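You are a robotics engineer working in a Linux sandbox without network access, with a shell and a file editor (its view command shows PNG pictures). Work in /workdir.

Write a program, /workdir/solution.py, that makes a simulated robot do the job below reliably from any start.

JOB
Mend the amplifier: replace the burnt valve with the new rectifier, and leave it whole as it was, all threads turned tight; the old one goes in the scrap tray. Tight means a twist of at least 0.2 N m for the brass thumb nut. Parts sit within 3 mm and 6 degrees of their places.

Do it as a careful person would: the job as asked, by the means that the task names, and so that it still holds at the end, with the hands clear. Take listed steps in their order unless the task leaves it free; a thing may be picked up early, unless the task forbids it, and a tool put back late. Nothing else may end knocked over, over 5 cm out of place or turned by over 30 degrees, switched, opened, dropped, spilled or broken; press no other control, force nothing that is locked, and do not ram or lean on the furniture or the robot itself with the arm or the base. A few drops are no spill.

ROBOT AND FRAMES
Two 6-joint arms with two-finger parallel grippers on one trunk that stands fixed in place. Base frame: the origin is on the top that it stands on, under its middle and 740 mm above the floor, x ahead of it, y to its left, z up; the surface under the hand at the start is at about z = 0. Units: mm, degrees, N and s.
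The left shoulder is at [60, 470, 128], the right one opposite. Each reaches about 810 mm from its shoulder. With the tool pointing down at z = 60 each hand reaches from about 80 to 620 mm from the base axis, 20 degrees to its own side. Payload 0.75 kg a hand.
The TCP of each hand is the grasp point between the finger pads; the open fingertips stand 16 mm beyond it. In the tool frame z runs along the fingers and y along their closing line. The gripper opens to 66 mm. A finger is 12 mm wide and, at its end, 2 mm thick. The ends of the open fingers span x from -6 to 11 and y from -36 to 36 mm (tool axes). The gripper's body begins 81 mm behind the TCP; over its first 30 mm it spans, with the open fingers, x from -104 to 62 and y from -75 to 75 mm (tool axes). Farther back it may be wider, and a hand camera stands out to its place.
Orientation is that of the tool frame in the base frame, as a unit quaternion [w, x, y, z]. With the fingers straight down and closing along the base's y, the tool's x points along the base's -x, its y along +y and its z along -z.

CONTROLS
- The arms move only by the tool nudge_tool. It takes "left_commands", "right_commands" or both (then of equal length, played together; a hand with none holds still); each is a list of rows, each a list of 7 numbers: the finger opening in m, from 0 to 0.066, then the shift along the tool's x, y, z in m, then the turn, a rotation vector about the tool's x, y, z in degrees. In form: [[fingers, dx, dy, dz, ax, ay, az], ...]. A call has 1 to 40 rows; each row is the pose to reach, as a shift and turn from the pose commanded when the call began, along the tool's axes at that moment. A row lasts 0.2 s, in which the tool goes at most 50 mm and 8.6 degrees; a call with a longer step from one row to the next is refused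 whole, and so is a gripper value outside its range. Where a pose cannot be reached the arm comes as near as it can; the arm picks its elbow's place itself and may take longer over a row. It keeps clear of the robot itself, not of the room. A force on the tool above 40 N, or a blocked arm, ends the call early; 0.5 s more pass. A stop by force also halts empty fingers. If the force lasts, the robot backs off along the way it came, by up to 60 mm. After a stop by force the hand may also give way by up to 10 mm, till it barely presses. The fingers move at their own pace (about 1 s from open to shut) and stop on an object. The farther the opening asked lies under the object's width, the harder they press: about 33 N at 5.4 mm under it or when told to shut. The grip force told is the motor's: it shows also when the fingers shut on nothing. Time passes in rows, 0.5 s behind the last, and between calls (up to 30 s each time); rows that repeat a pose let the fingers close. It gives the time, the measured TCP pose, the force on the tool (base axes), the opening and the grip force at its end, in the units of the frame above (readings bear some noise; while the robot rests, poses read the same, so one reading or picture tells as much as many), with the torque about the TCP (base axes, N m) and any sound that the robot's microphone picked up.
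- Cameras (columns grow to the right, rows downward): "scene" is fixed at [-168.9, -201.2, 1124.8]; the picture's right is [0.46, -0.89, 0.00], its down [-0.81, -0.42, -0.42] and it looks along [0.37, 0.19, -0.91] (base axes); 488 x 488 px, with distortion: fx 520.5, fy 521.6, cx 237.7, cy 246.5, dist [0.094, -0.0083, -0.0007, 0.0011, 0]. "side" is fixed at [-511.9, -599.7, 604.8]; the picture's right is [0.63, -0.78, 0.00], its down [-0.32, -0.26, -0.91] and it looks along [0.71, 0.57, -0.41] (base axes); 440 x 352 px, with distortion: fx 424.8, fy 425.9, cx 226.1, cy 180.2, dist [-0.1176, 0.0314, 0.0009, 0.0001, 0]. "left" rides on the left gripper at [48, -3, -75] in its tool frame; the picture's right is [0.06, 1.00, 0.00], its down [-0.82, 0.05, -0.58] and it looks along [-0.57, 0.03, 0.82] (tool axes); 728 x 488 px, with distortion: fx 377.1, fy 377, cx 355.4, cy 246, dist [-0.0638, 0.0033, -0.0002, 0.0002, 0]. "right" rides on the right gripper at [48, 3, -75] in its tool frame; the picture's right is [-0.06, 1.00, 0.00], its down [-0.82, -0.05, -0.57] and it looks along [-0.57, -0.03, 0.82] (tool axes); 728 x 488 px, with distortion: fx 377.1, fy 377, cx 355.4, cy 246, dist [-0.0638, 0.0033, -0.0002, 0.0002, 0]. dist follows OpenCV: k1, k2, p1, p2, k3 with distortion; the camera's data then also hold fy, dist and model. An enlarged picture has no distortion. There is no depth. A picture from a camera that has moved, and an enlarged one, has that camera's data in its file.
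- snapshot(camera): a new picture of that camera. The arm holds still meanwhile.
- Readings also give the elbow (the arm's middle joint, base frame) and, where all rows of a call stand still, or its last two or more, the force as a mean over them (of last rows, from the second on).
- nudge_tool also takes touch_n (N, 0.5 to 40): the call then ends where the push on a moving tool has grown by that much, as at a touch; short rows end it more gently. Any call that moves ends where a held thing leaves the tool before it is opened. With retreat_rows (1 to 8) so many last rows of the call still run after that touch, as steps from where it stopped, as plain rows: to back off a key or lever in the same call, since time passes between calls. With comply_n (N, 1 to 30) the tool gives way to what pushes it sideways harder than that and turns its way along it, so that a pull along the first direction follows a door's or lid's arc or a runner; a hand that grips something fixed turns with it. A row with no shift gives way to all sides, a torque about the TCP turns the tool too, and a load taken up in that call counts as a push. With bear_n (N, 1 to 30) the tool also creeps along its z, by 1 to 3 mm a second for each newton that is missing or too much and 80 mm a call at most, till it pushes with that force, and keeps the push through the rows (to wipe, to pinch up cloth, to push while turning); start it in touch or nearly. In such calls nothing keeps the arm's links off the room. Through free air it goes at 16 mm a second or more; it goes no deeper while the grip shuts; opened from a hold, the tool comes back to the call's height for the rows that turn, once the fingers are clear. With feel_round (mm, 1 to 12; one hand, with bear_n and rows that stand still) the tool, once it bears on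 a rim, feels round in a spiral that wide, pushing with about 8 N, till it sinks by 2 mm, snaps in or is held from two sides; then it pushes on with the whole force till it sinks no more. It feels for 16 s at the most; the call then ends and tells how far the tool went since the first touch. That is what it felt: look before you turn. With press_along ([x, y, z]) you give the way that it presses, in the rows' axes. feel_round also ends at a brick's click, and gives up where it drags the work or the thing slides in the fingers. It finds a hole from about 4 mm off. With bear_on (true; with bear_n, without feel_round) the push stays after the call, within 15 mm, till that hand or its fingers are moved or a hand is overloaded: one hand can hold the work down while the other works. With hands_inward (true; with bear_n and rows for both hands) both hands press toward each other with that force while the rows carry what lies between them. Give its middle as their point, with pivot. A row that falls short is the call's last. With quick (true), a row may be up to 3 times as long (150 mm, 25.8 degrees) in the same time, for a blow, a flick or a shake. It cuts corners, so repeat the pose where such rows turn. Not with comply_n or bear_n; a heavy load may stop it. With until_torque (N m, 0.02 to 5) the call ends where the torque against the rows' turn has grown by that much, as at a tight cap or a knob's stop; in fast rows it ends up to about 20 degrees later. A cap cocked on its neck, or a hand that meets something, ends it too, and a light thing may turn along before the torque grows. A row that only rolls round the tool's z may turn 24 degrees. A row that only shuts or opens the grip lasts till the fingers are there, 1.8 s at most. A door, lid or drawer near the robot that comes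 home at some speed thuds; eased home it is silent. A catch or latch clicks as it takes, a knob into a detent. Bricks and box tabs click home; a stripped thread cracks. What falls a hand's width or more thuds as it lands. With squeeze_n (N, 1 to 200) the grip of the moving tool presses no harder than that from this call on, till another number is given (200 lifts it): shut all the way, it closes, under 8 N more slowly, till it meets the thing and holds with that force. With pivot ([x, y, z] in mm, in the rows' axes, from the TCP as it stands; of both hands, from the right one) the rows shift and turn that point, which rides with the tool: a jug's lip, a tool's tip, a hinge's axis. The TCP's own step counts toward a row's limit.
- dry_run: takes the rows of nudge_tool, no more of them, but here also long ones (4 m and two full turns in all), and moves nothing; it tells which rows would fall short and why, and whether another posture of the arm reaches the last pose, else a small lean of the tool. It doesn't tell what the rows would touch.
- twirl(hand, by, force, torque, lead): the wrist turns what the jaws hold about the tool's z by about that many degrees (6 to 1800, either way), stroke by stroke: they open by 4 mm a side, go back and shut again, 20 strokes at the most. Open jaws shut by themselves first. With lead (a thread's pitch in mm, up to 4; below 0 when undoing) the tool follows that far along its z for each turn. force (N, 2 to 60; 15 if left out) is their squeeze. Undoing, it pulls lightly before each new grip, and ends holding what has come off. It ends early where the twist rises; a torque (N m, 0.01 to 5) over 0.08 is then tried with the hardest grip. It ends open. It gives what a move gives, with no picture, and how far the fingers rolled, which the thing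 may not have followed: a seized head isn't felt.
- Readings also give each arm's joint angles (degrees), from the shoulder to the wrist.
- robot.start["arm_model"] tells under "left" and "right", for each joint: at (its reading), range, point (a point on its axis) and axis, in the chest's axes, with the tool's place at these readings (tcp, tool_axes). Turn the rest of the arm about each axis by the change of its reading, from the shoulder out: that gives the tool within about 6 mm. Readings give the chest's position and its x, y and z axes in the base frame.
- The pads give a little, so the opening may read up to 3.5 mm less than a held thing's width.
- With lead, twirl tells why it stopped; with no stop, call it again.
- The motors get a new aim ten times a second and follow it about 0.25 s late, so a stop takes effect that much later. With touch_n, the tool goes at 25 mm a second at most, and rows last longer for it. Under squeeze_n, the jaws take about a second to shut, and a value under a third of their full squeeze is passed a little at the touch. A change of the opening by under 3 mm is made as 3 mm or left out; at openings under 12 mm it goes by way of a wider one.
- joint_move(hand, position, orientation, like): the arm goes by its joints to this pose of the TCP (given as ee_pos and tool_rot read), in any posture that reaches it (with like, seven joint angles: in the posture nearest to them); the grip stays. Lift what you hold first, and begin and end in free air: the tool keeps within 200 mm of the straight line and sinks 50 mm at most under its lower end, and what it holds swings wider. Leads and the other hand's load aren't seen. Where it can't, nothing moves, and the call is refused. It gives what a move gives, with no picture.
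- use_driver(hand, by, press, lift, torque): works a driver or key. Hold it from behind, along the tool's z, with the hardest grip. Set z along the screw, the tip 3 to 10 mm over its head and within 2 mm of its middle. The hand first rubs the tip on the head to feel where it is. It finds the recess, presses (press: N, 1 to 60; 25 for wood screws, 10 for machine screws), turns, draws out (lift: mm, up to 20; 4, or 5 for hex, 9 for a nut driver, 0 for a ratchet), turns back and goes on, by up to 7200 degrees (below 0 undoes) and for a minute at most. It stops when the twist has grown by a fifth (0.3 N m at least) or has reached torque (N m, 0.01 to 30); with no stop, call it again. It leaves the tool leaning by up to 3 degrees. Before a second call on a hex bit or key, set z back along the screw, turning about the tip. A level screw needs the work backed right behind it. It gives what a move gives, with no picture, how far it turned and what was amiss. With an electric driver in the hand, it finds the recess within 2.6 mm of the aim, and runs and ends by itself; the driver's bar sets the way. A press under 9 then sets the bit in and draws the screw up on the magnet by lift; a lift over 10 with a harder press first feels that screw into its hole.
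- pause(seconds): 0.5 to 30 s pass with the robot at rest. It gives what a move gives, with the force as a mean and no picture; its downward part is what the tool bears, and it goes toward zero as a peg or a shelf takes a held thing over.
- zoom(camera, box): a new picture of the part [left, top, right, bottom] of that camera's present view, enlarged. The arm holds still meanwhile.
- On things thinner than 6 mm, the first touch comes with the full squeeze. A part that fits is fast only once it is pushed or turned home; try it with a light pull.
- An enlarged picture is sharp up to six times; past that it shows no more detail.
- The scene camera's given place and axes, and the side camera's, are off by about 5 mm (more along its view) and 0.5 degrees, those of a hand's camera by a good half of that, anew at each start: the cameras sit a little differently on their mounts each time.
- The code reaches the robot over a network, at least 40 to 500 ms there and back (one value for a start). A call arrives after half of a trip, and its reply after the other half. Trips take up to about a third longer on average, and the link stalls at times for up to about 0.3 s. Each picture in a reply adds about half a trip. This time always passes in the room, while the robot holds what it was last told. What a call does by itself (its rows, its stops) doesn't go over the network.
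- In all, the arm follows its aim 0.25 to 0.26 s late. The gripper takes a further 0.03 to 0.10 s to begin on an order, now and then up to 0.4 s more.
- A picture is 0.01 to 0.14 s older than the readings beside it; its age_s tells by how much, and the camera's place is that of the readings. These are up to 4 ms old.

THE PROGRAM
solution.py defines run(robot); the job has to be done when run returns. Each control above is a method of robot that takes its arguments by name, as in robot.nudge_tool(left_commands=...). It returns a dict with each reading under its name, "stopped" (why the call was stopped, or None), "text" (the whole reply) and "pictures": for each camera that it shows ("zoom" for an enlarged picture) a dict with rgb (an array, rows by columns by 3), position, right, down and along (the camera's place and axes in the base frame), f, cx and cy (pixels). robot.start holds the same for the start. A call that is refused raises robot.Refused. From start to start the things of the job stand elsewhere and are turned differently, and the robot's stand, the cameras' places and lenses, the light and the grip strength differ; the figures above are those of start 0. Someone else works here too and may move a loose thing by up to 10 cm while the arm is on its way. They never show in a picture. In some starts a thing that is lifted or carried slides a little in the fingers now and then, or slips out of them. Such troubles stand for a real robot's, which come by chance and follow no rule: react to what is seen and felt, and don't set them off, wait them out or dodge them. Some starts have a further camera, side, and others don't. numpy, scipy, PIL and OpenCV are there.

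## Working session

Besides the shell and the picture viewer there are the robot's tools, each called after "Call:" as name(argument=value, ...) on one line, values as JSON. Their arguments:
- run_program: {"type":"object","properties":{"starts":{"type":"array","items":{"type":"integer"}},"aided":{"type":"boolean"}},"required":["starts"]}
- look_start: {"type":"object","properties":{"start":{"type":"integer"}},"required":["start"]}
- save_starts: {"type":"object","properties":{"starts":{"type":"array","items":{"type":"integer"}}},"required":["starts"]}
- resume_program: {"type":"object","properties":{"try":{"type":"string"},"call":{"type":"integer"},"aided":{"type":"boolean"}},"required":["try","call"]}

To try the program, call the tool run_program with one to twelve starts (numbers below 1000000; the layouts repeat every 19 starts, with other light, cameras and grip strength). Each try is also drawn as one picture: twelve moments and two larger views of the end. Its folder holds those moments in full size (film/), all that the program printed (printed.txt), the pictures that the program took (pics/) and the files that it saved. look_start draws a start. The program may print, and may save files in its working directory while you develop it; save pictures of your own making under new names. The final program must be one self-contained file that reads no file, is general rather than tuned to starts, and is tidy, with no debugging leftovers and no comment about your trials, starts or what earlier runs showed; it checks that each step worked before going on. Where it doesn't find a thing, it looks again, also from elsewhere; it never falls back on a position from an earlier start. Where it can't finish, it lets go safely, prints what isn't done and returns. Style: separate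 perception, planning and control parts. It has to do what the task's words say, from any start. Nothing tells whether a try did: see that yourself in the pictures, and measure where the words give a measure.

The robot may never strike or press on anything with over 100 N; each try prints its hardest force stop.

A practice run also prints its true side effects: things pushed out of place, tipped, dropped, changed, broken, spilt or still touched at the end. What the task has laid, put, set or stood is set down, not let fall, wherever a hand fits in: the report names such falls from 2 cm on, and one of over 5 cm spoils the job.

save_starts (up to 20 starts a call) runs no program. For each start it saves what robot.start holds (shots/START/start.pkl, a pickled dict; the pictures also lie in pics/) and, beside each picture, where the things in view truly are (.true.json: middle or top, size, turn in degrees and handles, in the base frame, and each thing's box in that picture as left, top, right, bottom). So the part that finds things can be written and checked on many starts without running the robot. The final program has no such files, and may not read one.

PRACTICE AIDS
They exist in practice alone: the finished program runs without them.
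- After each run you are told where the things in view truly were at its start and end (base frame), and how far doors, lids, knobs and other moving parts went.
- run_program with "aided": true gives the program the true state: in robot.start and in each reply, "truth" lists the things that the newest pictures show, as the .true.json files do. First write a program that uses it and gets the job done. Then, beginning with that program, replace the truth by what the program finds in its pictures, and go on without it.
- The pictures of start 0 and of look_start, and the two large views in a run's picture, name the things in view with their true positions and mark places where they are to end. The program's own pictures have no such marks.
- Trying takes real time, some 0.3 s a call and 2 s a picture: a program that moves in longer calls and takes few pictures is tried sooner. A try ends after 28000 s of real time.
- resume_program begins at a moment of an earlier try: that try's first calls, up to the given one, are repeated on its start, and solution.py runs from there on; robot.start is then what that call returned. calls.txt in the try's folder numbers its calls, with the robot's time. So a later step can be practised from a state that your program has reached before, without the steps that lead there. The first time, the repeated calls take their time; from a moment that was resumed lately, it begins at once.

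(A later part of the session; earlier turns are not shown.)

```bash
cd /workdir && cat src/00_head* src/30_find*
```

```text
"""Replace the burnt rectifier valve of an amplifier with two soft, loosely calibrated arms.

Units are mm, degrees, N and N m.  Poses are 4 x 4 matrices.  Unless said otherwise they
are given in the bench frame: it is fixed to the amplifier, with its origin on the mat
under the middle socket, x toward the transformers, y along the valves and z up.
"""
import contextlib
import copy
import itertools

import cv2
import numpy as np
from scipy.spatial.transform import Rotation


class Trouble(Exception):
    """A step that could not be done."""


# ======================================================================================
# Geometry
# ======================================================================================

EX, EY, EZ = np.eye(3)


def unit(v):
    v = np.asarray(v, float)
    return v / (np.linalg.norm(v, axis=-1, keepdims=True) + 1e-12)


def turn(vector):
    """The rotation matrix of a rotation vector."""
    return cv2.Rodrigues(np.radians(np.asarray(vector, float)))[0]


def turn_vector(matrix):
    return np.degrees(Rotation.from_matrix(matrix).as_rotvec())


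def pose(place=(0, 0, 0), axes=None):
    T = np.eye(4)
    T[:3, 3] = place
    if axes is not None:
        T[:3, :3] = axes
    return T


def step(x):
    """The pose of a shift and a rotation vector."""
    return pose(x[:3], turn(x[3:6]))


def step_of(T):
    return np.r_[T[:3, 3], turn_vector(T[:3, :3])]


def inverse(T):
    return pose(-T[:3, :3].T @ T[:3, 3], T[:3, :3].T)


def carry(T, points):
    return np.asarray(points, float) @ T[:3, :3].T + T[:3, 3]


def shifted(T, by):
    return pose(by) @ T


def spin(angle):
    return pose(axes=turn([0, 0, angle]))


def difference(goal, now):
    """Shift and turn from one pose to another, along the axes they are given in."""
    return np.r_[goal[:3, 3] - now[:3, 3], turn_vector(goal[:3, :3] @ now[:3, :3].T)]


def blend(a, b, share):
    d = difference(b, a) * share
    return pose(a[:3, 3] + d[:3], turn(d[3:]) @ a[:3, :3])


def heading(angle):
    return np.array([np.cos(np.radians(angle)), np.sin(np.radians(angle)), 0.0])


def bearing(v):
    return float(np.degrees(np.arctan2(v[1], v[0])))


def wrap(angle, period=360.0):
    return (angle + period / 2) % period - period / 2


def angle_between(a, b):
    return float(np.degrees(np.arccos(np.clip(unit(a) @ unit(b), -1, 1))))


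def angle_about(axis, a, b):
    """The turn about an axis that takes the direction a nearest to b."""
    return float(np.degrees(np.arctan2(axis @ np.cross(a, b), a @ b - (a @ axis) * (b @ axis))))


def level(T):
    """The pose stood upright."""
    return pose(T[:3, 3]) @ spin(bearing(T[:3, 0]))


def box_points(box, spacing=20.0):
    """Points all over the faces of a box."""
    ticks = [np.linspace(a, b, int(np.ceil((b - a) / spacing)) + 1) for a, b in zip(*box)]
    points = np.stack(np.meshgrid(*ticks, indexing="ij"), -1).reshape(-1, 3)
    return points[((points == box[0]) | (points == box[1])).any(1)]


def disc_points(radius, count=12):
    """Points on the rim of a level disc, half way in, and in its middle."""
    rim = np.array([heading(a) for a in np.arange(count) * 360.0 / count]) * radius
    return np.vstack([rim, rim / 2, np.zeros(3)])


def grid_points(middle, reach, spacing):
    """Points of a grid on the mat within `reach` of a point, the nearest first."""
    ticks = np.arange(-(reach // spacing), reach // spacing + 1) * spacing
    points = sorted(((x, y, 0.0) for x in ticks for y in ticks if np.hypot(x, y) <= reach), key=np.linalg.norm)
    return np.array(points) + [middle[0], middle[1], 0]


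def hand_pose(place, facing, lean=0.0):
    """Fingers down and the hand camera looking toward the bearing `facing`.

    With a positive lean the fingertips point ahead, along that bearing.
    """
    return pose(place, turn([0, 0, facing]) @ turn([0, 180 - lean, 0]))



# ======================================================================================
# Perception: finding the things
# ======================================================================================

def find_amplifier(views):
    """The bench frame in the base frame, as fixed cameras show it; None if they do not."""
    amplifier, found = Amplifier(), []
    for view in views:
        guesses = search_places([view], amplifier, np.array([220.0, 0, 0]), (200, 240), np.arange(-40.0, 41, 5), 8)
        for guess in itertools.islice(guesses, 4):
            fit = fit_edges([view], amplifier, lambda x: guess @ step(x), [15, 15, 3, 0.5, 0.5, 4], (6, 4, 3, 2))
            if fit.good(0.62, 200):
                found.append(step_of(guess @ step(fit.x)))
                break
    return step(np.mean(found, 0) * [1, 1, 0, 0, 0, 1]) if found else None


def find_leaflet(view):
    """The pose of the leaflet's face, or None."""
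    foot = find_outline([view.painted(PAPER)], leaflet_model, np.array([200.0, 250, 0]), (130, 260),
                        np.arange(-30.0, 31, 5), 50)
    return None if foot is None else foot @ LEAFLET_LEAN


def share_of(view, colours, points):
    """The share of these points at which the view has one of the colours."""
    return float(sample(view.mask(*colours).astype(np.float32), view.pixels(points)).mean())


def valve_skin(view, valve, z0, z1):
    """Points on the side of a valve that faces the camera."""
    toward = bearing(carry(inverse(valve), view.eye))
    return carry(valve, [heading(toward + a) * GLASS_RADIUS + z * EZ
                         for a in range(-60, 61, 10) for z in np.linspace(z0, z1, 8)])


def dome_skin(view, valve):
    """Points on the part of a valve's dome that faces the camera."""
    middle = carry(valve, SHOULDER * EZ)
    out = np.array([unit(heading(a) + rise * EZ) for a in range(0, 360, 15) for rise in (0, 0.2, 0.5, 1, 2)])
    out = out @ valve[:3, :3].T
    facing = out @ unit(view.eye - middle)
    return middle + 0.9 * GLASS_RADIUS * out[facing >= min(0.3, facing.max())]


def find_burnt_socket(view):
    """Which socket holds the valve whose dome is chalk white, not silver; None if that is not plain."""
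    evenness = {}
    for socket in (-1, 0, 1):
        points = dome_skin(view, seated_valve(socket))
        if view.shows(points).mean() < 0.6:
            return None
        dull, bright = np.percentile(view.colours(points[view.shows(points)]).mean(1), [15, 97])
        evenness[socket] = dull / bright
    second, first = sorted(evenness.values())[-2:]
    return max(evenness, key=evenness.get) if first > max(0.55, second + 0.12) else None


def stripe_bearing(view, valve):
    """The bearing, in the valve's frame, of the yellow stripe on its base; None if it does not show."""
    local = view.at(inverse(valve) @ view.pose)
    angles = bearing(local.eye) + np.arange(-68.0, 68.1)
    around = np.array([heading(a) for a in angles]) * (BASE_RADIUS + 0.3)
    points = around[:, None] + np.linspace(PIN_LENGTH + 5, BASE_TOP - 5, 12)[:, None] * EZ
    if local.shows(points).mean() < 0.9:
        return None
    red, green, blue = np.moveaxis(local.colours(points), -1, 0)
    yellow = np.median((np.minimum(red, green) - blue) / (red + green + blue + 10), axis=1)
    yellow -= np.median(yellow)
    peak = yellow.argmax()
    band = np.flatnonzero((yellow > yellow[peak] / 2) & (abs(np.arange(len(angles)) - peak) < 22))
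    if yellow[peak] < 0.08 or not 6 <= len(band) <= 30 or band[0] == 0 or band[-1] == len(angles) - 1:
        return None
    return float(wrap(angles[band].mean()))


class Mat:
    """Where the mat has been seen bare."""

    def __init__(self):
        self.views = []

    def add(self, view):
        self.views.append(view.painted(MAT))

    def bare(self, points):
        seen = np.zeros(np.shape(points)[:-1], bool)
        for view in self.views:
            seen |= view.shows(points) & (view.colours(points)[..., 0] > 200)
        return seen


class Part:
    """A loose thing with its last known pose; it is `lost` while that is in doubt.

    Its shape is made of boxes, rounded sideways by `radius`.  `width` is what the fingers
    read when they hold it.  Each kind has `find`, which gives its pose in a view, or None.
    A `twin` is another part that looks like it.
    """

    def __init__(self, name, model, boxes, radius=0.0, width=None):
        self.name, self.model, self.boxes, self.radius, self.width = name, model, boxes, radius, width
        core = np.vstack([box_points(box, 26) for box in boxes])
        self.points = np.vstack([core + rim for rim in disc_points(radius, 8)[:8]]) if radius else core
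        self.centre = (self.points.min(0) + self.points.max(0)) / 2
        self.pose, self.lost, self.twin = None, True, None

    @property
    def middle(self):
        return carry(self.pose, self.centre)

    def is_twin(self, T):
        size = np.ptp(self.points, axis=0).max()
        return self.twin.pose is not None and np.linalg.norm(carry(T, self.centre) - self.twin.middle) < 0.7 * size


class Box(Part):
    """A plain box of certain colours that stands on the mat."""

    def __init__(self, name, box, colours, walls=None):
        super().__init__(name, box_model(box), walls or [box])
        self.colours, self.size = colours, np.subtract(box[1], box[0])

    def find(self, view):
        x, y, z = self.size
        places = view.patches(self.colours, z / 2, (0.3 * x * y, 1.9 * x * y))
        for place in places + ([] if self.pose is None else [self.middle]):
            T = find_outline([view.painted(*self.colours)], self.model, place * [1, 1, 0], (y / 3, y / 3),
                             np.arange(-90.0, 90, 6), 0.25 * (x + y))
            if T is not None:
                return T
        return None

    def stays(self, view):
        """Whether a view, which may show only a part of the box, has it where it was."""
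        low, high = self.points.min(0), self.points.max(0)
        outer, inner = (view.outline(carry(self.pose, box_points((low - rim, high + rim)))) & ~view.blind
                        for rim in np.array([(8, 8, 0), (-8, -8, 0)]))
        wrong = (view.mask(*self.colours) & ~outer) | (view.mask(MAT) & inner)
        return wrong.sum() < 0.03 * inner.sum()


class Cage(Part):
    """The valve cage; its frame is the bench frame when it is in its place."""

    def __init__(self):
        super().__init__("valve cage", cage_model, [CAGE] + FLANGES, width=53.4)

    def find(self, view):
        last = level(self.pose)
        guesses = [self.pose, shifted(last, (ground(last[:3, 3]) - DECK_Z - last[2, 3]) * EZ)]
        for guess in itertools.chain(guesses, self.elsewhere(view)):
            T, fit = refit([view], self.model, guess, [6, 6, 4, 1.5, 1.5, 4])
            if fit.good(0.7, 70):
                return T
        return None

    def elsewhere(self, view):
        ahead = view.on_level((view.width / 2, view.height / 3), 0.0)
        yaws = bearing(self.pose[:3, 0]) + np.arange(-85.0, 86, 5)
        yield from itertools.islice(search_places([view], self.model, ahead - DECK_Z * EZ, (160, 160), yaws, 8), 3)


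class Nut(Part):
    """A brass thumb nut."""

    def __init__(self, name):
        super().__init__(name, nut_model, [((0, 0, 0), (0, 0, NUT_HEIGHT))], NUT_RADIUS, 23.3)

    def find(self, view):
        guesses = [level(self.pose)] + [pose((top[0], top[1], z)) for z in (0.0, DECK_Z) for top in view.patches(
            [BRASS, GLARE], z + 0.8 * NUT_HEIGHT, (250, 1100)) if ground(top) == z]
        found = []
        for guess in guesses:
            T, fit = refit([view], self.model, pose(guess[:3, 3]), [4, 4, 4, 0, 0, 0], 12)
            place = T[:3, 3]
            around = place + disc_points(NUT_RADIUS + 9)[:12]
            rests = abs(place[2] - 5 - DECK_Z) < 12 if ground(place) else share_of(view, [MAT], around) > 0.4
            if fit.good(0.5, 30) and rests and not self.is_twin(T):
                found.append((fit.support - np.linalg.norm(place - self.pose[:3, 3]) / 1000, T))
        return max(found, key=lambda pair: pair[0])[1] if found else None


class Valve(Part):
    """A valve with a brown base and a light dome; it is `keyed` while its pose also tells where its stripe is."""

    def __init__(self, name):
        super().__init__(name, valve_model, [((0, 0, 0), (0, 0, VALVE_LENGTH))], BASE_RADIUS, 26.7)
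        self.keyed = False

    @property
    def upright(self):
        return self.pose[2, 2] > 0.9

    def fitted(self, view, guess):
        return refit([view], self.model, guess, [5, 5, 2, 0.5, 0.5, 0] if guess[2, 2] > 0.9 else [5, 5, 5, 5, 5, 0])

    def find(self, view):
        if self.pose is not None:
            T, fit = self.fitted(view, self.pose)
            base = share_of(view, [DIM_BROWN], valve_skin(view, T, PIN_LENGTH + 3, BASE_TOP - 3))
            if fit.good(0.68, 45) or (fit.good(0.52, 35) and base > 0.5):
                return T
        self.keyed = False
        return self.find_anew(view)

    def find_anew(self, view):
        slopes = Slopes(view, 2.0)
        brown, light, wood = (view.mask(*c).astype(np.float32) for c in ([DIM_BROWN], [GREY, BEIGE], [WOOD]))

        def merit(T):
            rows, pixels, normals = seen_edges(view, self.model, T)
            if len(rows) < 60:
                return -1.0
            base, dome, glass = (sample(mask, view.pixels(points)).mean() for mask, points in (
                (brown, valve_skin(view, T, PIN_LENGTH + 3, BASE_TOP - 3)), (light, dome_skin(view, T)),
                (wood, valve_skin(view, T, BASE_TOP + 25, SHOULDER))))
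            return slopes.score(pixels, normals, rows[:, 9]) + min(base, 0.4 + dome) - glass

        def plausible(T):
            middle = carry(T, self.centre)
            if (self.is_twin(T) or behind(middle[None], view.eye, [CHASSIS])[0] or view.depth(middle) > 520
                    or view.shows(carry(T, self.points)).mean() < 0.8):
                return False
            return ground(middle) or share_of(view, [MAT, RED], middle * [1, 1, 0] + disc_points(55)[:12]) > 0.15

        guesses = []
        for z, colour in itertools.product((0.0, DECK_Z), (BROWN, RUST)):
            for base in view.patches([colour], z + BASE_RADIUS, (150, 1300)):
                if ground(base) == z:
                    guesses += sorted((lying_valve(base, d) for d in range(0, 360, 8)), key=merit)[-3:]
        for base in view.patches([DIM_BROWN], 24, (100, 1300)):
            away = unit((base - view.eye) * [1, 1, 0])
            if not behind(base[None], view.eye, [CHASSIS])[0]:
                guesses.append(max((pose(base + by * away - 24 * EZ) for by in range(0, 18, 3)), key=merit))
        found = [self.fitted(view, self.fitted(view, guess)[0]) for guess in sorted(guesses, key=merit)[-6:]]
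        found = [(fit.support + merit(T), T) for T, fit in found if fit.good(0.65, 55) and plausible(T)]
        return max([(1.7, None)] + found, key=lambda pair: pair[0])[1]


def lying_valve(base, direction):
    """The pose of a valve that lies with the middle of its base there and its dome toward a bearing."""
    axis = unit(heading(direction) - 0.03 * EZ)
    side = unit(np.cross(axis, EZ))
    return pose(base - axis * (PIN_LENGTH + BASE_TOP) / 2, np.c_[side, np.cross(axis, side), axis])
```

```bash
cd /workdir && cat src/36_grips* src/20_models*
```

```text
# ======================================================================================
# Planning: grips and places
# ======================================================================================

NUT_GRIP, VALVE_GRIP, CAGE_GRIP = 20.0, 72.0, 143.0  # heights of the grasp point in each part's frame
CAGE_LIFT = 110.0  # so far up, the cage is clear of the valves


def backed(T, by):
    """The hand pose drawn back along the fingers."""
    return T @ pose((0, 0, -by))


def ease(arm, poses, room, points, skip=(), floor=True, enough=15.0):
    """How well the arm can take all these poses: above zero where it can."""
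    postures = [arm.joints_for(T) for T in poses]
    joint_room = min(map(arm.chain.room, postures))
    if joint_room < 2:
        return -1.0
    gap = min(clearance(arm, q, room, points, skip, floor) for q in postures)
    return -1.0 if gap < 0.5 else float(np.sqrt(min(joint_room / 12, 1) * min(gap / enough, 1)))


def best_of(options, rate):
    """The option whose rating, less its cost, is highest, or None; options are (cost, option) pairs."""
    best, merit = None, -np.inf
    for cost, option in sorted(options, key=lambda pair: pair[0]):
        if 1 - cost <= merit:
            break
        rating = rate(option)
        if rating > 0 and rating - cost > merit:
            best, merit = option, rating - cost
    return best


def needed(plan, what):
    if plan is None:
        raise Trouble(f"found no {what}")
    return plan


def place_robot(room, arms):
    """Put the robot's own fixed parts into the room."""
    for arm in arms:
        foot = arm.base(arm.errors) @ pose(carry(arm.chain.chest, arm.chain.points[0]) * [1, 1, 0])
        room.put(arm.side + " plate", foot, [((0, 0, 0), (0, 0, 18))], 110)
        room.put(arm.side + " drum", foot, [((0, 0, 0), (0, 0, 175))], 72)
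        room.put(arm.side + " box", foot, [((-205, -60, 0), (0, 60, 60))])
    middle = blend(*[arm.base(arm.errors) for arm in arms], 0.5)
    room.put("mast foot", middle, [((0, 0, 0), (0, 0, 100))], 50)
    room.put("mast", middle @ pose((0, 0, 90), turn([0, -16, 0])), [((0, 0, 0), (0, 0, 700))], 25)


def look_pose(arm, room, point, distance, facing=None, enough=40.0):
    """A hand pose whose camera has the point at that distance: above the fingers, or beside their load."""
    point, points, options = np.asarray(point, float), arm.outline(OPEN), []
    facing = bearing(point - arm.shoulder) if facing is None else facing
    sights = [(-0.3, 0, 1)] if arm.load is None else [(-0.4, 0.5, 1), (-0.4, -0.5, 1)]
    for sight, swing, lean in itertools.product(sights, (0, 30, -30, 60, -60, 90, -90, 135, -135), (0, 12, -12, 25, 40)):
        T = hand_pose((0, 0, 0), facing + swing, lean)
        T = shifted(T, point - carry(T, arm.mount[:3, 3] + distance * unit(sight)))
        options.append((abs(swing) / 300 + abs(lean) / 100, T))
    return best_of(options, lambda T: ease(arm, [T], room, points, enough=enough))


def mat_spots(room, mat, middle, reach, free):
    """Places within `reach` of a point where the mat is bare for `free` all round."""
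    spots = grid_points(middle, reach, 25.0)
    spots = spots[room.distances(spots + 5 * EZ) >= free]
    return spots[mat.bare(spots[:, None] + disc_points(0.8 * free)).all(1)]


def stud_grip(end, z, swing):
    """The hand at a nut on its stud; the cage leaves it room to swing by 20 degrees either way."""
    return hand_pose((0, end * STUD_Y, z + NUT_GRIP), swing - 90 * end)


def nut_grip(arm, room, nut):
    """A hand pose that takes a loose nut, with the camera toward the amplifier if it can be."""
    place, points = nut.pose[:3, 3] + NUT_GRIP * EZ, hand_points(40)
    options = [(abs(swing) / 400, hand_pose(place, swing - 90 * arm.end)) for swing in range(-180, 180, 15)]
    return best_of(options, lambda T: ease(arm, [T, backed(T, 55)], room, points, [nut.name], False, 8))


def nut_place(arm, room, mat, shunned):
    """A pose for the held nut on the mat: near its stud, but away from the shunned points."""
    stud, points, options = on_stud(arm.end, 0)[:3, 3], arm.outline(44), []
    for spot in mat_spots(room, mat, stud, 300, 45):
        crowding = sum(max(0, 150 - np.linalg.norm((spot - point)[:2])) for point in shunned)
        T = hand_pose(spot + NUT_GRIP * EZ, -90 * arm.end) @ arm.held
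        options.append((np.linalg.norm(spot - stud) / 1000 + crowding / 200, shifted(level(T), -T[2, 3] * EZ)))
    return best_of(options, lambda T: ease(arm, [backed(T @ inverse(arm.held), by) for by in (0, 55)],
                                           room, points, floor=False, enough=25))


def cage_grip(arm, room, cage):
    """A hand pose, in the cage's frame, that suits both where the cage is and its place on the amplifier."""
    points = hand_points(OPEN)
    options = [(abs(lean) / 50 + (facing < 0) / 10, hand_pose(CAGE_GRIP * EZ, facing, lean))
               for facing in (90, -90) for lean in range(-20, 21, 5)]
    return best_of(options, lambda T: ease(arm, [cage.pose @ T, shifted(cage.pose @ T, 45 * EZ), T,
                                                 shifted(T, CAGE_LIFT * EZ)], room, points, [cage.name, "valves"]))


def cage_place(arm, room, mat):
    """A pose for the held cage on the mat, well clear of everything."""
    footprint = box_points(((-45, -140, 0), (45, 140, 0)), 30)
    points, options = arm.outline(OPEN), []
    spots = grid_points(arm.shoulder, 450, 35.0)
    for yaw in (0, 30, -30, 60, -60, -90):
        prints = spots[:, None] + carry(spin(yaw), footprint)
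        bare = mat.bare(prints).mean(1) > 0.97
        for spot, print_ in zip(spots[bare], prints[bare]):
            gap = room.distances(print_ + 5 * EZ).min()
            if gap > 5:
                cost = np.linalg.norm(spot) / 2000 + abs(yaw) / 600 + max(0, 50 - gap) / 100
                options.append((cost, pose(spot - DECK_Z * EZ) @ spin(yaw)))

    def rate(T):
        down, over, high = (shifted(T @ inverse(arm.held), z * EZ) for z in (0, 28, 90))
        rating = ease(arm, [down, high], room, points, floor=False, enough=30)
        return rating if rating > 0 and find_way(arm, over, room, points, tries=0) else -1.0

    return best_of(options, rate)


def socket_grip(arm, room, seat, valve):
    """A hand pose, in an upright valve's frame, that suits both where it stands and its socket."""
    points = hand_points(40)
    options = [(abs(facing) / 400 + lean / 30, hand_pose(VALVE_GRIP * EZ, facing, lean))
               for facing in range(-180, 180, 15) for lean in (0, 6, 12, 18, 24)]

    def rate(T):
        poses = [shifted(place @ T, z * EZ) for place in (seat, valve.pose) for z in (0, 50)]
        return ease(arm, poses, room, points, [valve.name], enough=4)

    return best_of(options, rate)


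def socket_porch(arm, room, seated):
    """The pose from which the hand carries a valve straight in between its neighbours, and back out."""
    options = [(rank / 20, shifted(seated, by)) for rank, by in enumerate(
        [(-55, 0, 30), (-50, 0, 60), (0, 0, 110), (-40, 0, 100), (-45, 0, 30)])]
    over, points = shifted(seated, 30 * EZ), arm.outline()
    return best_of(options, lambda T: min(ease(arm, [T], room, points),
                                          ease(arm, [blend(T, over, 0.5)], room, points, enough=2)))


def lying_grip(arm, room, part, for_standing):
    """A hand pose and an opening that take a lying valve by its glass.

    To stand the valve up afterwards, the fingers have to lean toward its pins.
    """
    valve, axis, floor, options = part.pose, part.pose[:3, 2], ground(part.middle), []
    up, points = unit(EZ - axis * axis[2]), {opening: hand_points(opening) for opening in (42, 35)}
    leans = (35, 25, 45, 15) if for_standing else (0, 15, -15, -30, 30)
    for (rank, lean), side, along, roll, opening in itertools.product(
            enumerate(leans), (1, -1), (66, 74, 56, 46), (0, 7, -7), points):
        top = turn(axis * roll) @ up
        z, y = -turn(np.cross(top, axis) * lean) @ top, side * np.cross(top, axis)
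        T = pose(carry(valve, along * EZ), np.c_[np.cross(y, z), y, z])
        tips = carry(T, [(x, k * opening / 2, 16) for x in (-6, 11) for k in (-1, 1)])
        T = backed(T, (floor + 1.5 - tips[:, 2].min()) / -z[2])
        if not for_standing or carry(inverse(valve) @ T, HAND_BODY)[:, 2].min() > 12:
            options.append((0.06 * rank + 0.01 * abs(along - 68) + 0.03 * abs(roll) + 0.03 * (42 - opening), (T, opening)))
    return best_of(options, lambda option: ease(
        arm, [option[0], backed(option[0], 50), shifted(option[0], 40 * EZ)], room, points[option[1]],
        [part.name], False, 10))


def standing_place(arm, room, mat):
    """A pose for the held valve on its pins, where it can be looked at and taken from every side."""
    if carry(inverse(arm.held), HAND_BODY)[:, 2].min() < 8:
        return None
    fingers, points, options = bearing(inverse(arm.held)[:3, 2]), hand_points(60), []
    for spot in mat_spots(room, mat, arm.shoulder, 460, 50):
        out = spot - arm.shoulder
        for swing in (45, -45, 65, -65):
            cost = 0.002 * abs(np.linalg.norm(out[:2]) - 350) + 0.004 * abs(swing) + 0.001 * np.linalg.norm(spot)
            options.append((cost, pose(spot) @ spin(bearing(out) + swing - fingers)))

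    def rate(T):
        hand, facing = T @ inverse(arm.held), bearing(T[:3, 3] - arm.shoulder)
        rating = ease(arm, [hand, shifted(hand, 30 * EZ), backed(hand, 70)], room, points, floor=False, enough=12)
        tops = [hand_pose(T[:3, 3] + z * EZ, facing + swing) for z, swing in ((72, 0), (140, 0), (72, 120), (72, -120))]
        return rating if rating < 0 else min(rating, ease(arm, tops, room, points))

    return best_of(options, rate)


def laying_way(arm, room, places, floor):
    """Hand poses that lay the held valve down, its pose then, and which of the places that is.

    A place is a middle and a bearing.  The valve touches with its pins and, held lightly,
    tips over between the fingers.
    """
    grasp, tips, points, options = inverse(arm.held)[:3, 3], np.vstack(finger_hulls(30)), hand_points(44), []
    for (rank, (middle, direction)), lean in itertools.product(enumerate(places), range(-35, 46, 5)):
        hand = hand_pose((0, 0, 0), 0, lean)
        hand = spin(direction - bearing((hand @ arm.held)[:3, 2])) @ hand
        axes = (hand @ arm.held)[:3, :3]
        rise = np.degrees(np.arcsin(axes[2, 2]))
        if not -4 < rise < 62:
            continue
        way, lowest = [], floor + 2.5 - carry(hand, tips)[:, 2].min()
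        for angle in np.linspace(rise, 0, int(abs(rise) / 6) + 2):
            cos, sin = heading(angle)[:2]
            pins = middle * [1, 1, 0] - VALVE_LENGTH / 2 * heading(direction)
            pins[2] = floor + max(7 * cos, BASE_RADIUS * cos - PIN_LENGTH * sin)
            valve = pose(pins, turn(np.cross(EZ, heading(direction)) * (rise - angle)) @ axes)
            place = carry(valve, grasp)
            way.append(shifted(hand, np.r_[place[:2], max(place[2], lowest)]))
        options.append((rank / 100 + abs(rise) / 100 + abs(lean) / 200, (way, valve, places[rank])))
    return best_of(options, lambda option: ease(
        arm, [shifted(option[0][0], 40 * EZ), option[0][0], option[0][-1]], room, points, floor=False, enough=8))

# ======================================================================================
# Perception: the shapes of the things
# ======================================================================================

DECK_Z = 50.0
STUD_Y = 112.0
NUT_RADIUS, NUT_HEIGHT = 13.0, 13.0
NUT_SEAT_Z, THREAD_TOP, STUD_TOP = 53.0, 59.0, 62.0
CHASSIS = ((-45, -140, 8), (125, 140, DECK_Z))
CAGE = ((-26.8, -74.7, DECK_Z), (26.8, 74.7, 156))
FLANGES = [((-16, -126.8, DECK_Z), (16, -74.7, 53)), ((-16, 74.7, DECK_Z), (16, 126.8, 53))]
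CORES = [((78.2, -112.8, DECK_Z), (105.9, -37.1, 112)), ((78.2, 37.1, DECK_Z), (105.9, 112.8, 112))]
BELLS = [((66, -107, 49), (119, -43, 107)), ((66, 43, 49), (119, 107, 107))]
CAPACITOR = ((79, -16, DECK_Z), (111, 16, 108))
SOCKET_Y, SOCKET_Z = 46.0, 64.0
SOCKETS = [((-16, y - 16, DECK_Z), (16, y + 16, SOCKET_Z)) for y in (-SOCKET_Y, 0, SOCKET_Y)]

# A valve's frame has its origin between the pin tips, z toward the dome and its stripe at -x.
PIN_LENGTH, BASE_TOP, SHOULDER, VALVE_LENGTH = 12.0, 36.0, 80.0, 94.0
BASE_RADIUS, GLASS_RADIUS = 15.0, 14.5

TRAY, TRAY_FLOOR = ((-55, -75, 0), (55, 75, 30)), 4.0
TRAY_WALLS = [((-55, -75, 0), (-51, 75, 30)), ((51, -75, 0), (55, 75, 30)),
              ((-55, -75, 0), (55, -71, 30)), ((-55, 71, 0), (55, 75, 30))]
STAND = ((-35, -35, 0), (35, 35, 18))
# The leaflet's frame has its origin in the middle of its foot; its face leans back.
LEAFLET, LEAFLET_LEAN = ((0, -210, 0), (120, 210, 300)), pose(axes=turn([0, 28, 0]))

# Colours as ranges of hue, saturation and value.
MAT = (130, 205), (0.16, 1), (0.06, 1)
RED = (-14, 13), (0.45, 1), (0.12, 1)
BROWN = (9, 31), (0.38, 1), (0.12, 1)
RUST = (11, 23), (0.6, 1), (0.15, 1)
DIM_BROWN = (-20, 48), (0.3, 1), (0.03, 1)
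GREY = (0, 360), (0, 0.2), (0.18, 1)
BEIGE = (15, 115), (0, 0.42), (0.18, 1)
WOOD = (24, 46), (0.33, 1), (0.2, 1)
BRASS = (36, 66), (0.4, 1), (0.15, 1)
GLARE = (0, 360), (0, 1), (0.96, 1)
PAPER = (0, 110), (0, 0.3), (0.4, 1)


def seated_valve(socket):
    return pose((0, socket * SOCKET_Y, SOCKET_Z - PIN_LENGTH))


def on_stud(end, z):
    return pose((0, end * STUD_Y, z))


def ground(point):
    """The height of what a thing at this place would lie on."""
    (x0, y0, _), (x1, y1, _) = CHASSIS
    return DECK_Z if x0 < point[0] < x1 and y0 < point[1] < y1 else 0.0


def cage_model(eye):
    rows = [box_edges(CAGE, eye, 1, spacing=3)]
    for flange in FLANGES:
        edges = box_edges(flange, eye, 1, spacing=2)
        rows.append(edges[abs(edges[:, 1]) > CAGE[1][1] + 1])
    return np.vstack(rows), [CAGE] + FLANGES


def box_model(box):
    """A box that is lighter than what is around it."""
    return lambda eye: (box_edges(box, eye, -1), [])


def leaflet_model(eye):
    half = LEAFLET[1][1]
    rows = [line_edges((0, -half, 0), (0, half, 0), -EX, -1, 60)]
    for end in (-1, 1):
        rows.append(line_edges((0, end * half, 0), carry(LEAFLET_LEAN, (0, end * half, 170)), end * EY, -1, 24))
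    return np.vstack(rows), []


def nut_model(eye):
    """A thumb nut whose underside lies at the origin: its top's rim and its bore."""
    top = NUT_HEIGHT * EZ
    return np.vstack([ring_edges(top, NUT_RADIUS - 0.35, 0, 48), ring_edges(top, 3.2, 1, 24)]), []


def base_model(eye):
    """A valve's base: its flanks, and its two rims as far as they show."""
    rows = [flank_edges((0, 0), BASE_RADIUS, PIN_LENGTH + 1, BASE_TOP - 1, eye, 0, 12)]
    for z in (PIN_LENGTH, BASE_TOP):
        rim = ring_edges((0, 0, z), BASE_RADIUS, 0, 60)
        rows.append(rim[(rim[:, 6:9] * unit(eye - rim[:, :3])).sum(1) > 0.05])
    return np.vstack(rows), []


def valve_model(eye):
    """A valve's base, the flanks of its glass and the outline of its dome."""
    middle = SHOULDER * EZ
    sight = unit(eye - middle)
    near = GLASS_RADIUS / np.linalg.norm(eye - middle)
    side = unit(np.cross(sight, EZ))
    around = np.array([turn(sight * angle) @ side for angle in range(0, 360, 10)])
    out = around * np.sqrt(max(1 - near ** 2, 0)) + near * sight
    dome = edge_rows(middle + GLASS_RADIUS * out, np.cross(sight, around), out, 0)
    glass = flank_edges((0, 0), GLASS_RADIUS, BASE_TOP + 4, SHOULDER, eye, 0, 14)
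    return np.vstack([base_model(eye)[0], glass, dome[out[:, 2] > 0]]), []


class Amplifier:
    """The amplifier with the parts that are on it at present."""

    def __init__(self):
        self.cage = np.eye(4)
        self.nuts = {1: NUT_SEAT_Z, -1: NUT_SEAT_Z}
        self.valves = {-1, 0, 1}

    def __call__(self, eye):
        rows = [box_edges(CHASSIS, eye, 0, 2.0, 5.0, True), ring_edges((95, 0, 109.6), 16.4)]
        rows += [box_edges(core, eye, 1) for core in CORES]
        boxes = [((-44, -139, 0), (124, 139, 49.5)), CAPACITOR] + CORES + BELLS
        if self.cage is not None:
            edges, solids = cage_model(eye)
            rows.append(np.c_[carry(self.cage, edges[:, :3]), edges[:, 3:]])
            boxes += solids
        else:
            rows += [box_edges(socket, eye, 0, 0.0, 2.0, True) for socket in SOCKETS]
            boxes += SOCKETS + [((-14, k * SOCKET_Y - 14, SOCKET_Z), (14, k * SOCKET_Y + 14, 143)) for k in self.valves]
        for end, z in self.nuts.items():
            boxes.append(((-13, end * STUD_Y - 13, z), (13, end * STUD_Y + 13, z + NUT_HEIGHT)))
        return np.vstack(rows), boxes


def finger_model(opening):
    """The outlines of both fingers that a hand camera sees, in the tool frame."""
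    rows = []
    for sign in (-1, 1):
        def at(x, y, z):
            return np.array([x, sign * (y + opening / 2), z])
        inward = -sign * EY
        rows += [line_edges(at(8.4, 0, 16), at(0.6, -0.08, 16), inward, 1, 8),
                 line_edges(at(-1.4, 0.05, 14.8), at(-21.6, 5.7, -40), inward, 1, 25),
                 line_edges(at(9.6, 0.1, 15.3), at(16.5, 15.9, -20), EX, 1, 20)]
    rows = np.vstack(rows)
    return lambda eye: (rows, [])


def finger_hulls(opening):
    blade = [(10.5, 0, 16), (-1, 0, 16), (-1, 2, 16), (10, 2, 16), (-22, 5, -40), (-21, 24, -40),
             (21, 24, -40), (23, 2, -42)]
    root = [(23, 2, -42), (33, 2, -53), (35, 28, -56), (21, 24, -40), (-22, 5, -40), (-27, 6, -56),
            (-27, 28, -56), (20, 2, -62), (20, 28, -62)]
    return [(np.array(part, float) + [0, opening / 2, 0]) * [1, sign, 1]
            for part in (blade, root) for sign in (-1, 1)]
```

```bash
cd /workdir; cat w/lib.py
```

```text
import glob,sys,pickle,json,os,time
src=''.join(open(f).read() for f in sorted(glob.glob('/workdir/src/*.py')))+open('/workdir/w/dev.py').read()
exec(compile(src,'src','exec'),globals())
def load_state(f):
    n,t,k,o=pickle.load(open(f,'rb')); return _dec(o,None,{})
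def load_pic(f):
    f=f[:-4] if f.endswith('.png') else f
    d=json.load(open(f+'.json')); d['rgb']=cv2.imread(f+'.png')[:,:,::-1]; return d
def draw(view,model,T,im=None,col=(255,0,255),k=1):
    im=np.ascontiguousarray(view.image.astype(np.uint8)[:,:,::-1]) if im is None else im
    rows,px,n=seen_edges(view,model,T)
    for p in px: cv2.circle(im,(int(p[0]*16),int(p[1]*16)),int(14*k),col,-1,cv2.LINE_AA,4)
    return im
sys.path.insert(0,'/workdir/w'); from mont import mont
exec(open('/workdir/w/steps.py').read())
class Fake: pass
def layout(s):
    T={}
    for f in glob.glob(f'/workdir/shots/{s}/pics/*.true.json'):
        for t in json.load(open(f))['things']: T[t['name']]=t
    st=pickle.load(open(f'/workdir/shots/{s}/start.pkl','rb')); A=np.r_[T['valve cage']['centre'][:2],0]
    arms=[Arm(None,k,st) for k in('left','right')]
    for a in arms: a.bench=pose(A)
    r=Fake(); r.truth=T; return st,T,A,arms,mkroom(r,A)
def logged(run):
    L=pickle.load(open(f'/workdir/runs/{run}/log.pkl','rb')); fs=sorted([f for f in glob.glob(f'/workdir/runs/{run}/pics/*.png') if not f.split('/')[-1].startswith('000_')],key=lambda f:int(f.split('/')[-1].split('_')[0]))
    pos=[np.array(json.load(open(f[:-4]+'.json'))['f']) for f in fs]
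    off=max(range(-1,4),key=lambda o:sum(0<=l[1]+o<len(fs) and (('zoom' in fs[l[1]+o])==('zoom' in l[0])) for l in L)+.1*o)
    out=[]
    for l in L:
        f=fs[l[1]+off]
        v=View(load_pic(f)).at(inverse(l[3])@l[2]); raw=v.at(l[2])
        for h in finger_hulls(max(l[4],0)): v=v.without(h,5*v.focal[0]/377)
        v=v.at(l[2]); v.raw=raw; v.hand=l[3]; v.tag=l[0]; v.more=l[5:]; v.file=f; out.append(v)
    return out
def views(run):
    """logged views of a run by number, with their estimated poses and masks"""
    L=pickle.load(open(f'/workdir/runs/{run}/views.pkl','rb')); fs={}
    for f in glob.glob(f'/workdir/runs/{run}/pics/*.png'):
        if not f.split('/')[-1].startswith('000_'): fs[f]=json.load(open(f[:-4]+'.json'))
    class V(dict):
        def __missing__(s,no):
            l=next(l for l in L if l['no']==no); ks=sorted(fs,key=lambda f:int(f.split('/')[-1].split('_')[0]))
            c=[f for f in ks if np.allclose(fs[f]['position'],l['pos'],atol=.06) and abs(fs[f]['f']-l['f'])<1]
            f=min(c,key=lambda f:abs(int(f.split('/')[-1].split('_')[0])-no))
            v=View(load_pic(f)).at(inverse(l['hand'])@l['pose']); shape={'valve cage':Cage(),'rectifier':Valve(''),'burnt valve':Valve('')}.get(l['load'],Nut(''))
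            for h in finger_hulls(max(l['width'],0))+([carry(l['held'],shape.points)] if l['load'] else []): v=v.without(h,5*v.focal[0]/377)
            v=v.at(l['pose']); v.l=l; v.file=f; v.no=no; s[no]=v; return v
    out=V(); out.L=L; return out
def sheet(vs,out='/tmp/m.png',cols=2,scale=1):
    ims=[v if isinstance(v,np.ndarray) else np.ascontiguousarray(v.image.astype(np.uint8)[:,:,::-1]) for v in vs]
    ims=[cv2.resize(i,(int(728*scale),int(488*scale)),interpolation=cv2.INTER_AREA) for i in ims]
    for i,v in zip(ims,vs):
        if hasattr(v,'no'): cv2.putText(i,str(v.no),(4,18),0,.6,(0,255,255),2)
    ims+=[ims[0]*0]*(-len(ims)%cols); cv2.imwrite(out,np.vstack([np.hstack(ims[i:i+cols]) for i in range(0,len(ims),cols)]))
```

```bash
cd /workdir && grep -n "RECOVER\|STEP" runs/025_start60/log.txt | cut -c1-170; grep -n "RECOVER\|STEP" runs/025_start61/log.txt | cut -c1-170
```

```text
1:   0     0 #### STEP 0 find the amplifier
9:   2     4 #### STEP 1 look over the bench
65:  19    48 #### STEP 2 take the left thumb nut off
148:  64   287 #### STEP 3 take the right thumb nut off
236: 111   530 #### STEP 4 take the cage off
302: 139   571 #### STEP 5 put the burnt valve in the scrap tray
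384: 174   628 #### STEP 6 put the new rectifier in
415: 189   648 RECOVER 189: the fingers have missed the rectifier @put_rectifier_in>take_lying>grasp
456: 206   672 RECOVER 206: the fingers have missed the rectifier @put_rectifier_in>take_lying>grasp
497: 223   698 RECOVER 223: the fingers have missed the rectifier @put_rectifier_in>take_lying>grasp
538: 240   723 RECOVER 240: the fingers have missed the rectifier @put_rectifier_in>take_lying>grasp
579: 257   748 RECOVER 257: the fingers have missed the rectifier @put_rectifier_in>take_lying>grasp
1:   0     0 #### STEP 0 find the amplifier
9:   2     3 #### STEP 1 look over the bench
67:  19    47 #### STEP 2 take the left thumb nut off
149:  65   281 #### STEP 3 take the right thumb nut off
235: 112   516 #### STEP 4 take the cage off
300: 139   554 #### STEP 5 put the burnt valve in the scrap tray
388: 176   610 #### STEP 6 put the new rectifier in
605: 279   746 #### STEP 7 put the cage back
737: 341   816 RECOVER 341: the left camera does not make out the cage @put_cage_on>lower_cage>watch_cage
772: 357   832 RECOVER 357: the left camera does not make out the cage @put_cage_on>lower_cage>watch_cage
805: 371   846 RECOVER 371: the left camera does not make out the cage @put_cage_on>lower_cage>watch_cage
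838: 385   860 RECOVER 385: the left camera does not make out the cage @put_cage_on>lower_cage>watch_cage
871: 399   874 RECOVER 399: the left camera does not make out the cage @put_cage_on>lower_cage>watch_cage
```

```bash
cd /workdir && sed -n 384,440p runs/025_start60/log.txt | cut -c1-190
```

```text
 174   628 #### STEP 6 put the new rectifier in
 174   628 >rest  R
 174   628  >travel  R T([  66.9 -498.7  350. ] b179.8 z[ 0. -0. -1.])
 175   631   . r [  67.5 -499.3  349.5] z [0.2 0.1] f-0.1 F [ 0.2 -0.4 -3.6] Tz 0.02 w 66.1 gf 0.0 
 175   631 >take_lying  L rectifier True
 175   631  >approach  L rectifier  50
 175   631   =lying_grip L  rectifier True -> (T([ 47.3 318.5  17.8] b29.9 z[30.9 17.8 -0.8]),42)  
 175   631   >travel  L T([ 20.3 303.   56.9] b29.9 z[30.9 17.8 -0.8]) 42
 176   636    . l [ 50.2 304.1 116.9] z [18.5 24.9] f-101.1 F [ 0.5 -0.9  2.7] Tz 0.13 w 41.5 gf 0.0 
 177   638    . l [ 25.3 302.4  64.8] z [30.  19.1] f-143.3 F [ 0.2 -0.5  3.1] Tz 0.12 w 41.5 gf 0.0 
 178   638   pic 29 left 
 178   638   sight L False 0.00/0 0.00/0 moved [0. 0. 0. 0. 0. 0.]
 178   638   =spot  rectifier pic29 -> True mid [ 70.9 330.8  13.2] true [ 70. 331.  14.] yaw -64.0 tilt 93 
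 178   638     fits 0.86/89
 178   638  =approach -> T([ 46.7 317.1  24.1] b29.7 z[30.  17.1 -0.8])  
 178   638  >close_in  L T([ 46.7 317.1  24.1] b29.7 z[30.  17.1 -0.8]) 28
 178   638   >settle L T([ 32.1 308.7  46.5] b29.7 z[30.  17.1 -0.8]) within=0.80
 179   639    . l [ 25.2 302.5  64.5] z [30.  19.1] f-143.4 F [ 1.1 -1.1  1.9] Tz 0.15 w 41.5 gf 0.0 
 180   640    . l [ 25.2 302.6  64.5] z [30.  19.1] f-143.4 F [ 0.1 -0.5  1.8] Tz 0.12 w 41.5 gf 0.0 
 181   640    . l [ 25.2 302.6  64.4] z [30.  19.1] f-143.4 F [ 0.1 -0.2  1.3] Tz 0.13 w 41.5 gf 0.1 
 182   641    . l [ 25.1 302.7  64.4] z [30.  19.1] f-143.4 F [ 0.4 -0.3  2. ] Tz 0.09 w 41.5 gf 0.0 
 183   642    . l [ 25.1 302.7  64.3] z [30.  19.1] f-143.5 F [ 0.3 -0.1  2.5] Tz 0.15 w 41.5 gf 0.0 
 184   643    . l [ 25.1 302.8  64.3] z [30.  19.1] f-143.5 F [0.1 1.  2. ] Tz 0.14 w 41.5 gf 0.1 
 185   644    . l [ 25.3 302.8  64. ] z [30.  19.1] f-143.5 F [0.3 0.4 2.2] Tz 0.15 w 41.5 gf 0.1 
 186   644    . l [ 25.4 302.3  64. ] z [30.1 19. ] f-144.2 F [ 0.1 -2.8  1. ] Tz 0.17 w 41.5 gf 0.0 
 187   645    . l [ 25.4 302.4  64. ] z [30.1 19. ] f-144.2 F [ 0.5 -1.3  1. ] Tz 0.16 w 41.5 gf 0.2 
 187   645   =settle -> 9.20  
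 188   646   . l [ 25.4 302.5  63.9] z [30.1 19. ] f-144.2 F [ 0.  -1.9  0.1] Tz 0.13 w 41.5 gf 0.0 
 188   646  >grasp  L rectifier
 189   648   . l [ 25.5 303.2  64.5] z [30.2 19.2] f-144.3 F [1.2 0.1 1.2] Tz 0.02 w 0.0 gf 16.7 
 189   648   !! TROUBLE the fingers have missed the rectifier
 189   648 RECOVER 189: the fingers have missed the rectifier @put_rectifier_in>take_lying>grasp
 190   649 . l [ 25.4 303.3  64.4] z [30.2 19.2] f-144.4 F [ 1.6 -0.1  2. ] Tz 0.00 w 0.0 gf 16.9 
 191   650 . l [ 25.1 303.   65.2] z [30.3 19.1] f-144.9 F [ 2.3 -1.6 -2.9] Tz 0.02 w 0.0 gf 16.7 
 192   652 . l [ 25.1 302.8  65.3] z [30.3 19.1] f-145.1 F [ 0.8  1.1 -2.3] Tz 0.09 w 33.9 gf 0.0 
 193   653 . l [ 25.6 303.  101. ] z [30.5 19. ] f-145.5 F [ 1.4  0.6 -5.4] Tz 0.00 w 33.9 gf 0.1 
 193   653 . r [  67.  -499.3  351.6] z [0.5 0.2] f-0.2 F [ 1.7  1.  -0.1] Tz 0.03 w 66.1 gf 0.1 
 193   653 >rest  R
 193   653 >search  L rectifier
 193   653  >look_at  L [ 70.9 330.8  10. ] 330 -23.18
 193   653   >travel  L T([ 27.  348.9 251.8] b156.8 z[ 0. -0. -1.]) 66.00
 194   658    . l [ 26.7 345.9 240.7] z [-0.7  2. ] f-29.5 F [-0.8 -0.2 -4.6] Tz -0.03 w 66.1 gf 0.1 
 195   659    . l [ 26.9 349.  251.2] z [ 0.  -0.1] f-23.2 F [-0.4 -0.5 -3.8] Tz -0.03 w 66.1 gf 0.0 
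 196   659   pic 30 left 
 196   659   sight L True 1.00/75 moved [ 0.1 -0.5 -0.  -0.2  0.   0. ]
 196   659  =look_at -> pic30  
 196   659  =spot  rectifier pic30 -> True mid [ 70.8 330.3  10.9] true [ 70. 331.  14.] yaw -64.0 tilt 93 
 196   659    fits 0.76/96
 196   659 >rest  R
 196   659 >take_lying  L rectifier True
 196   659  >approach  L rectifier  50
 196   659   =lying_grip L  rectifier True -> (T([ 49.3 318.3  17.9] b29.2 z[29.9 16.7 -0.8]),42)  
 196   659   >travel  L T([ 23.3 303.7  58. ] b29.2 z[29.9 16.7 -0.8]) 42
 197   664    . l [ 32.7 310.7  80.1] z [24.4 20.4] f-127.3 F [ 1.9 -1.3  2.4] Tz 0.10 w 42.0 gf 0.0 
 198   665    . l [ 26.8 305.6  66.7] z [28.  18.4] f-140.5 F [ 0.4 -0.8  2.8] Tz 0.09 w 42.0 gf 0.0 
 199   665   pic 31 left 
 199   665   sight L False 0.00/0 0.00/0 moved [0. 0. 0. 0. 0. 0.]
```

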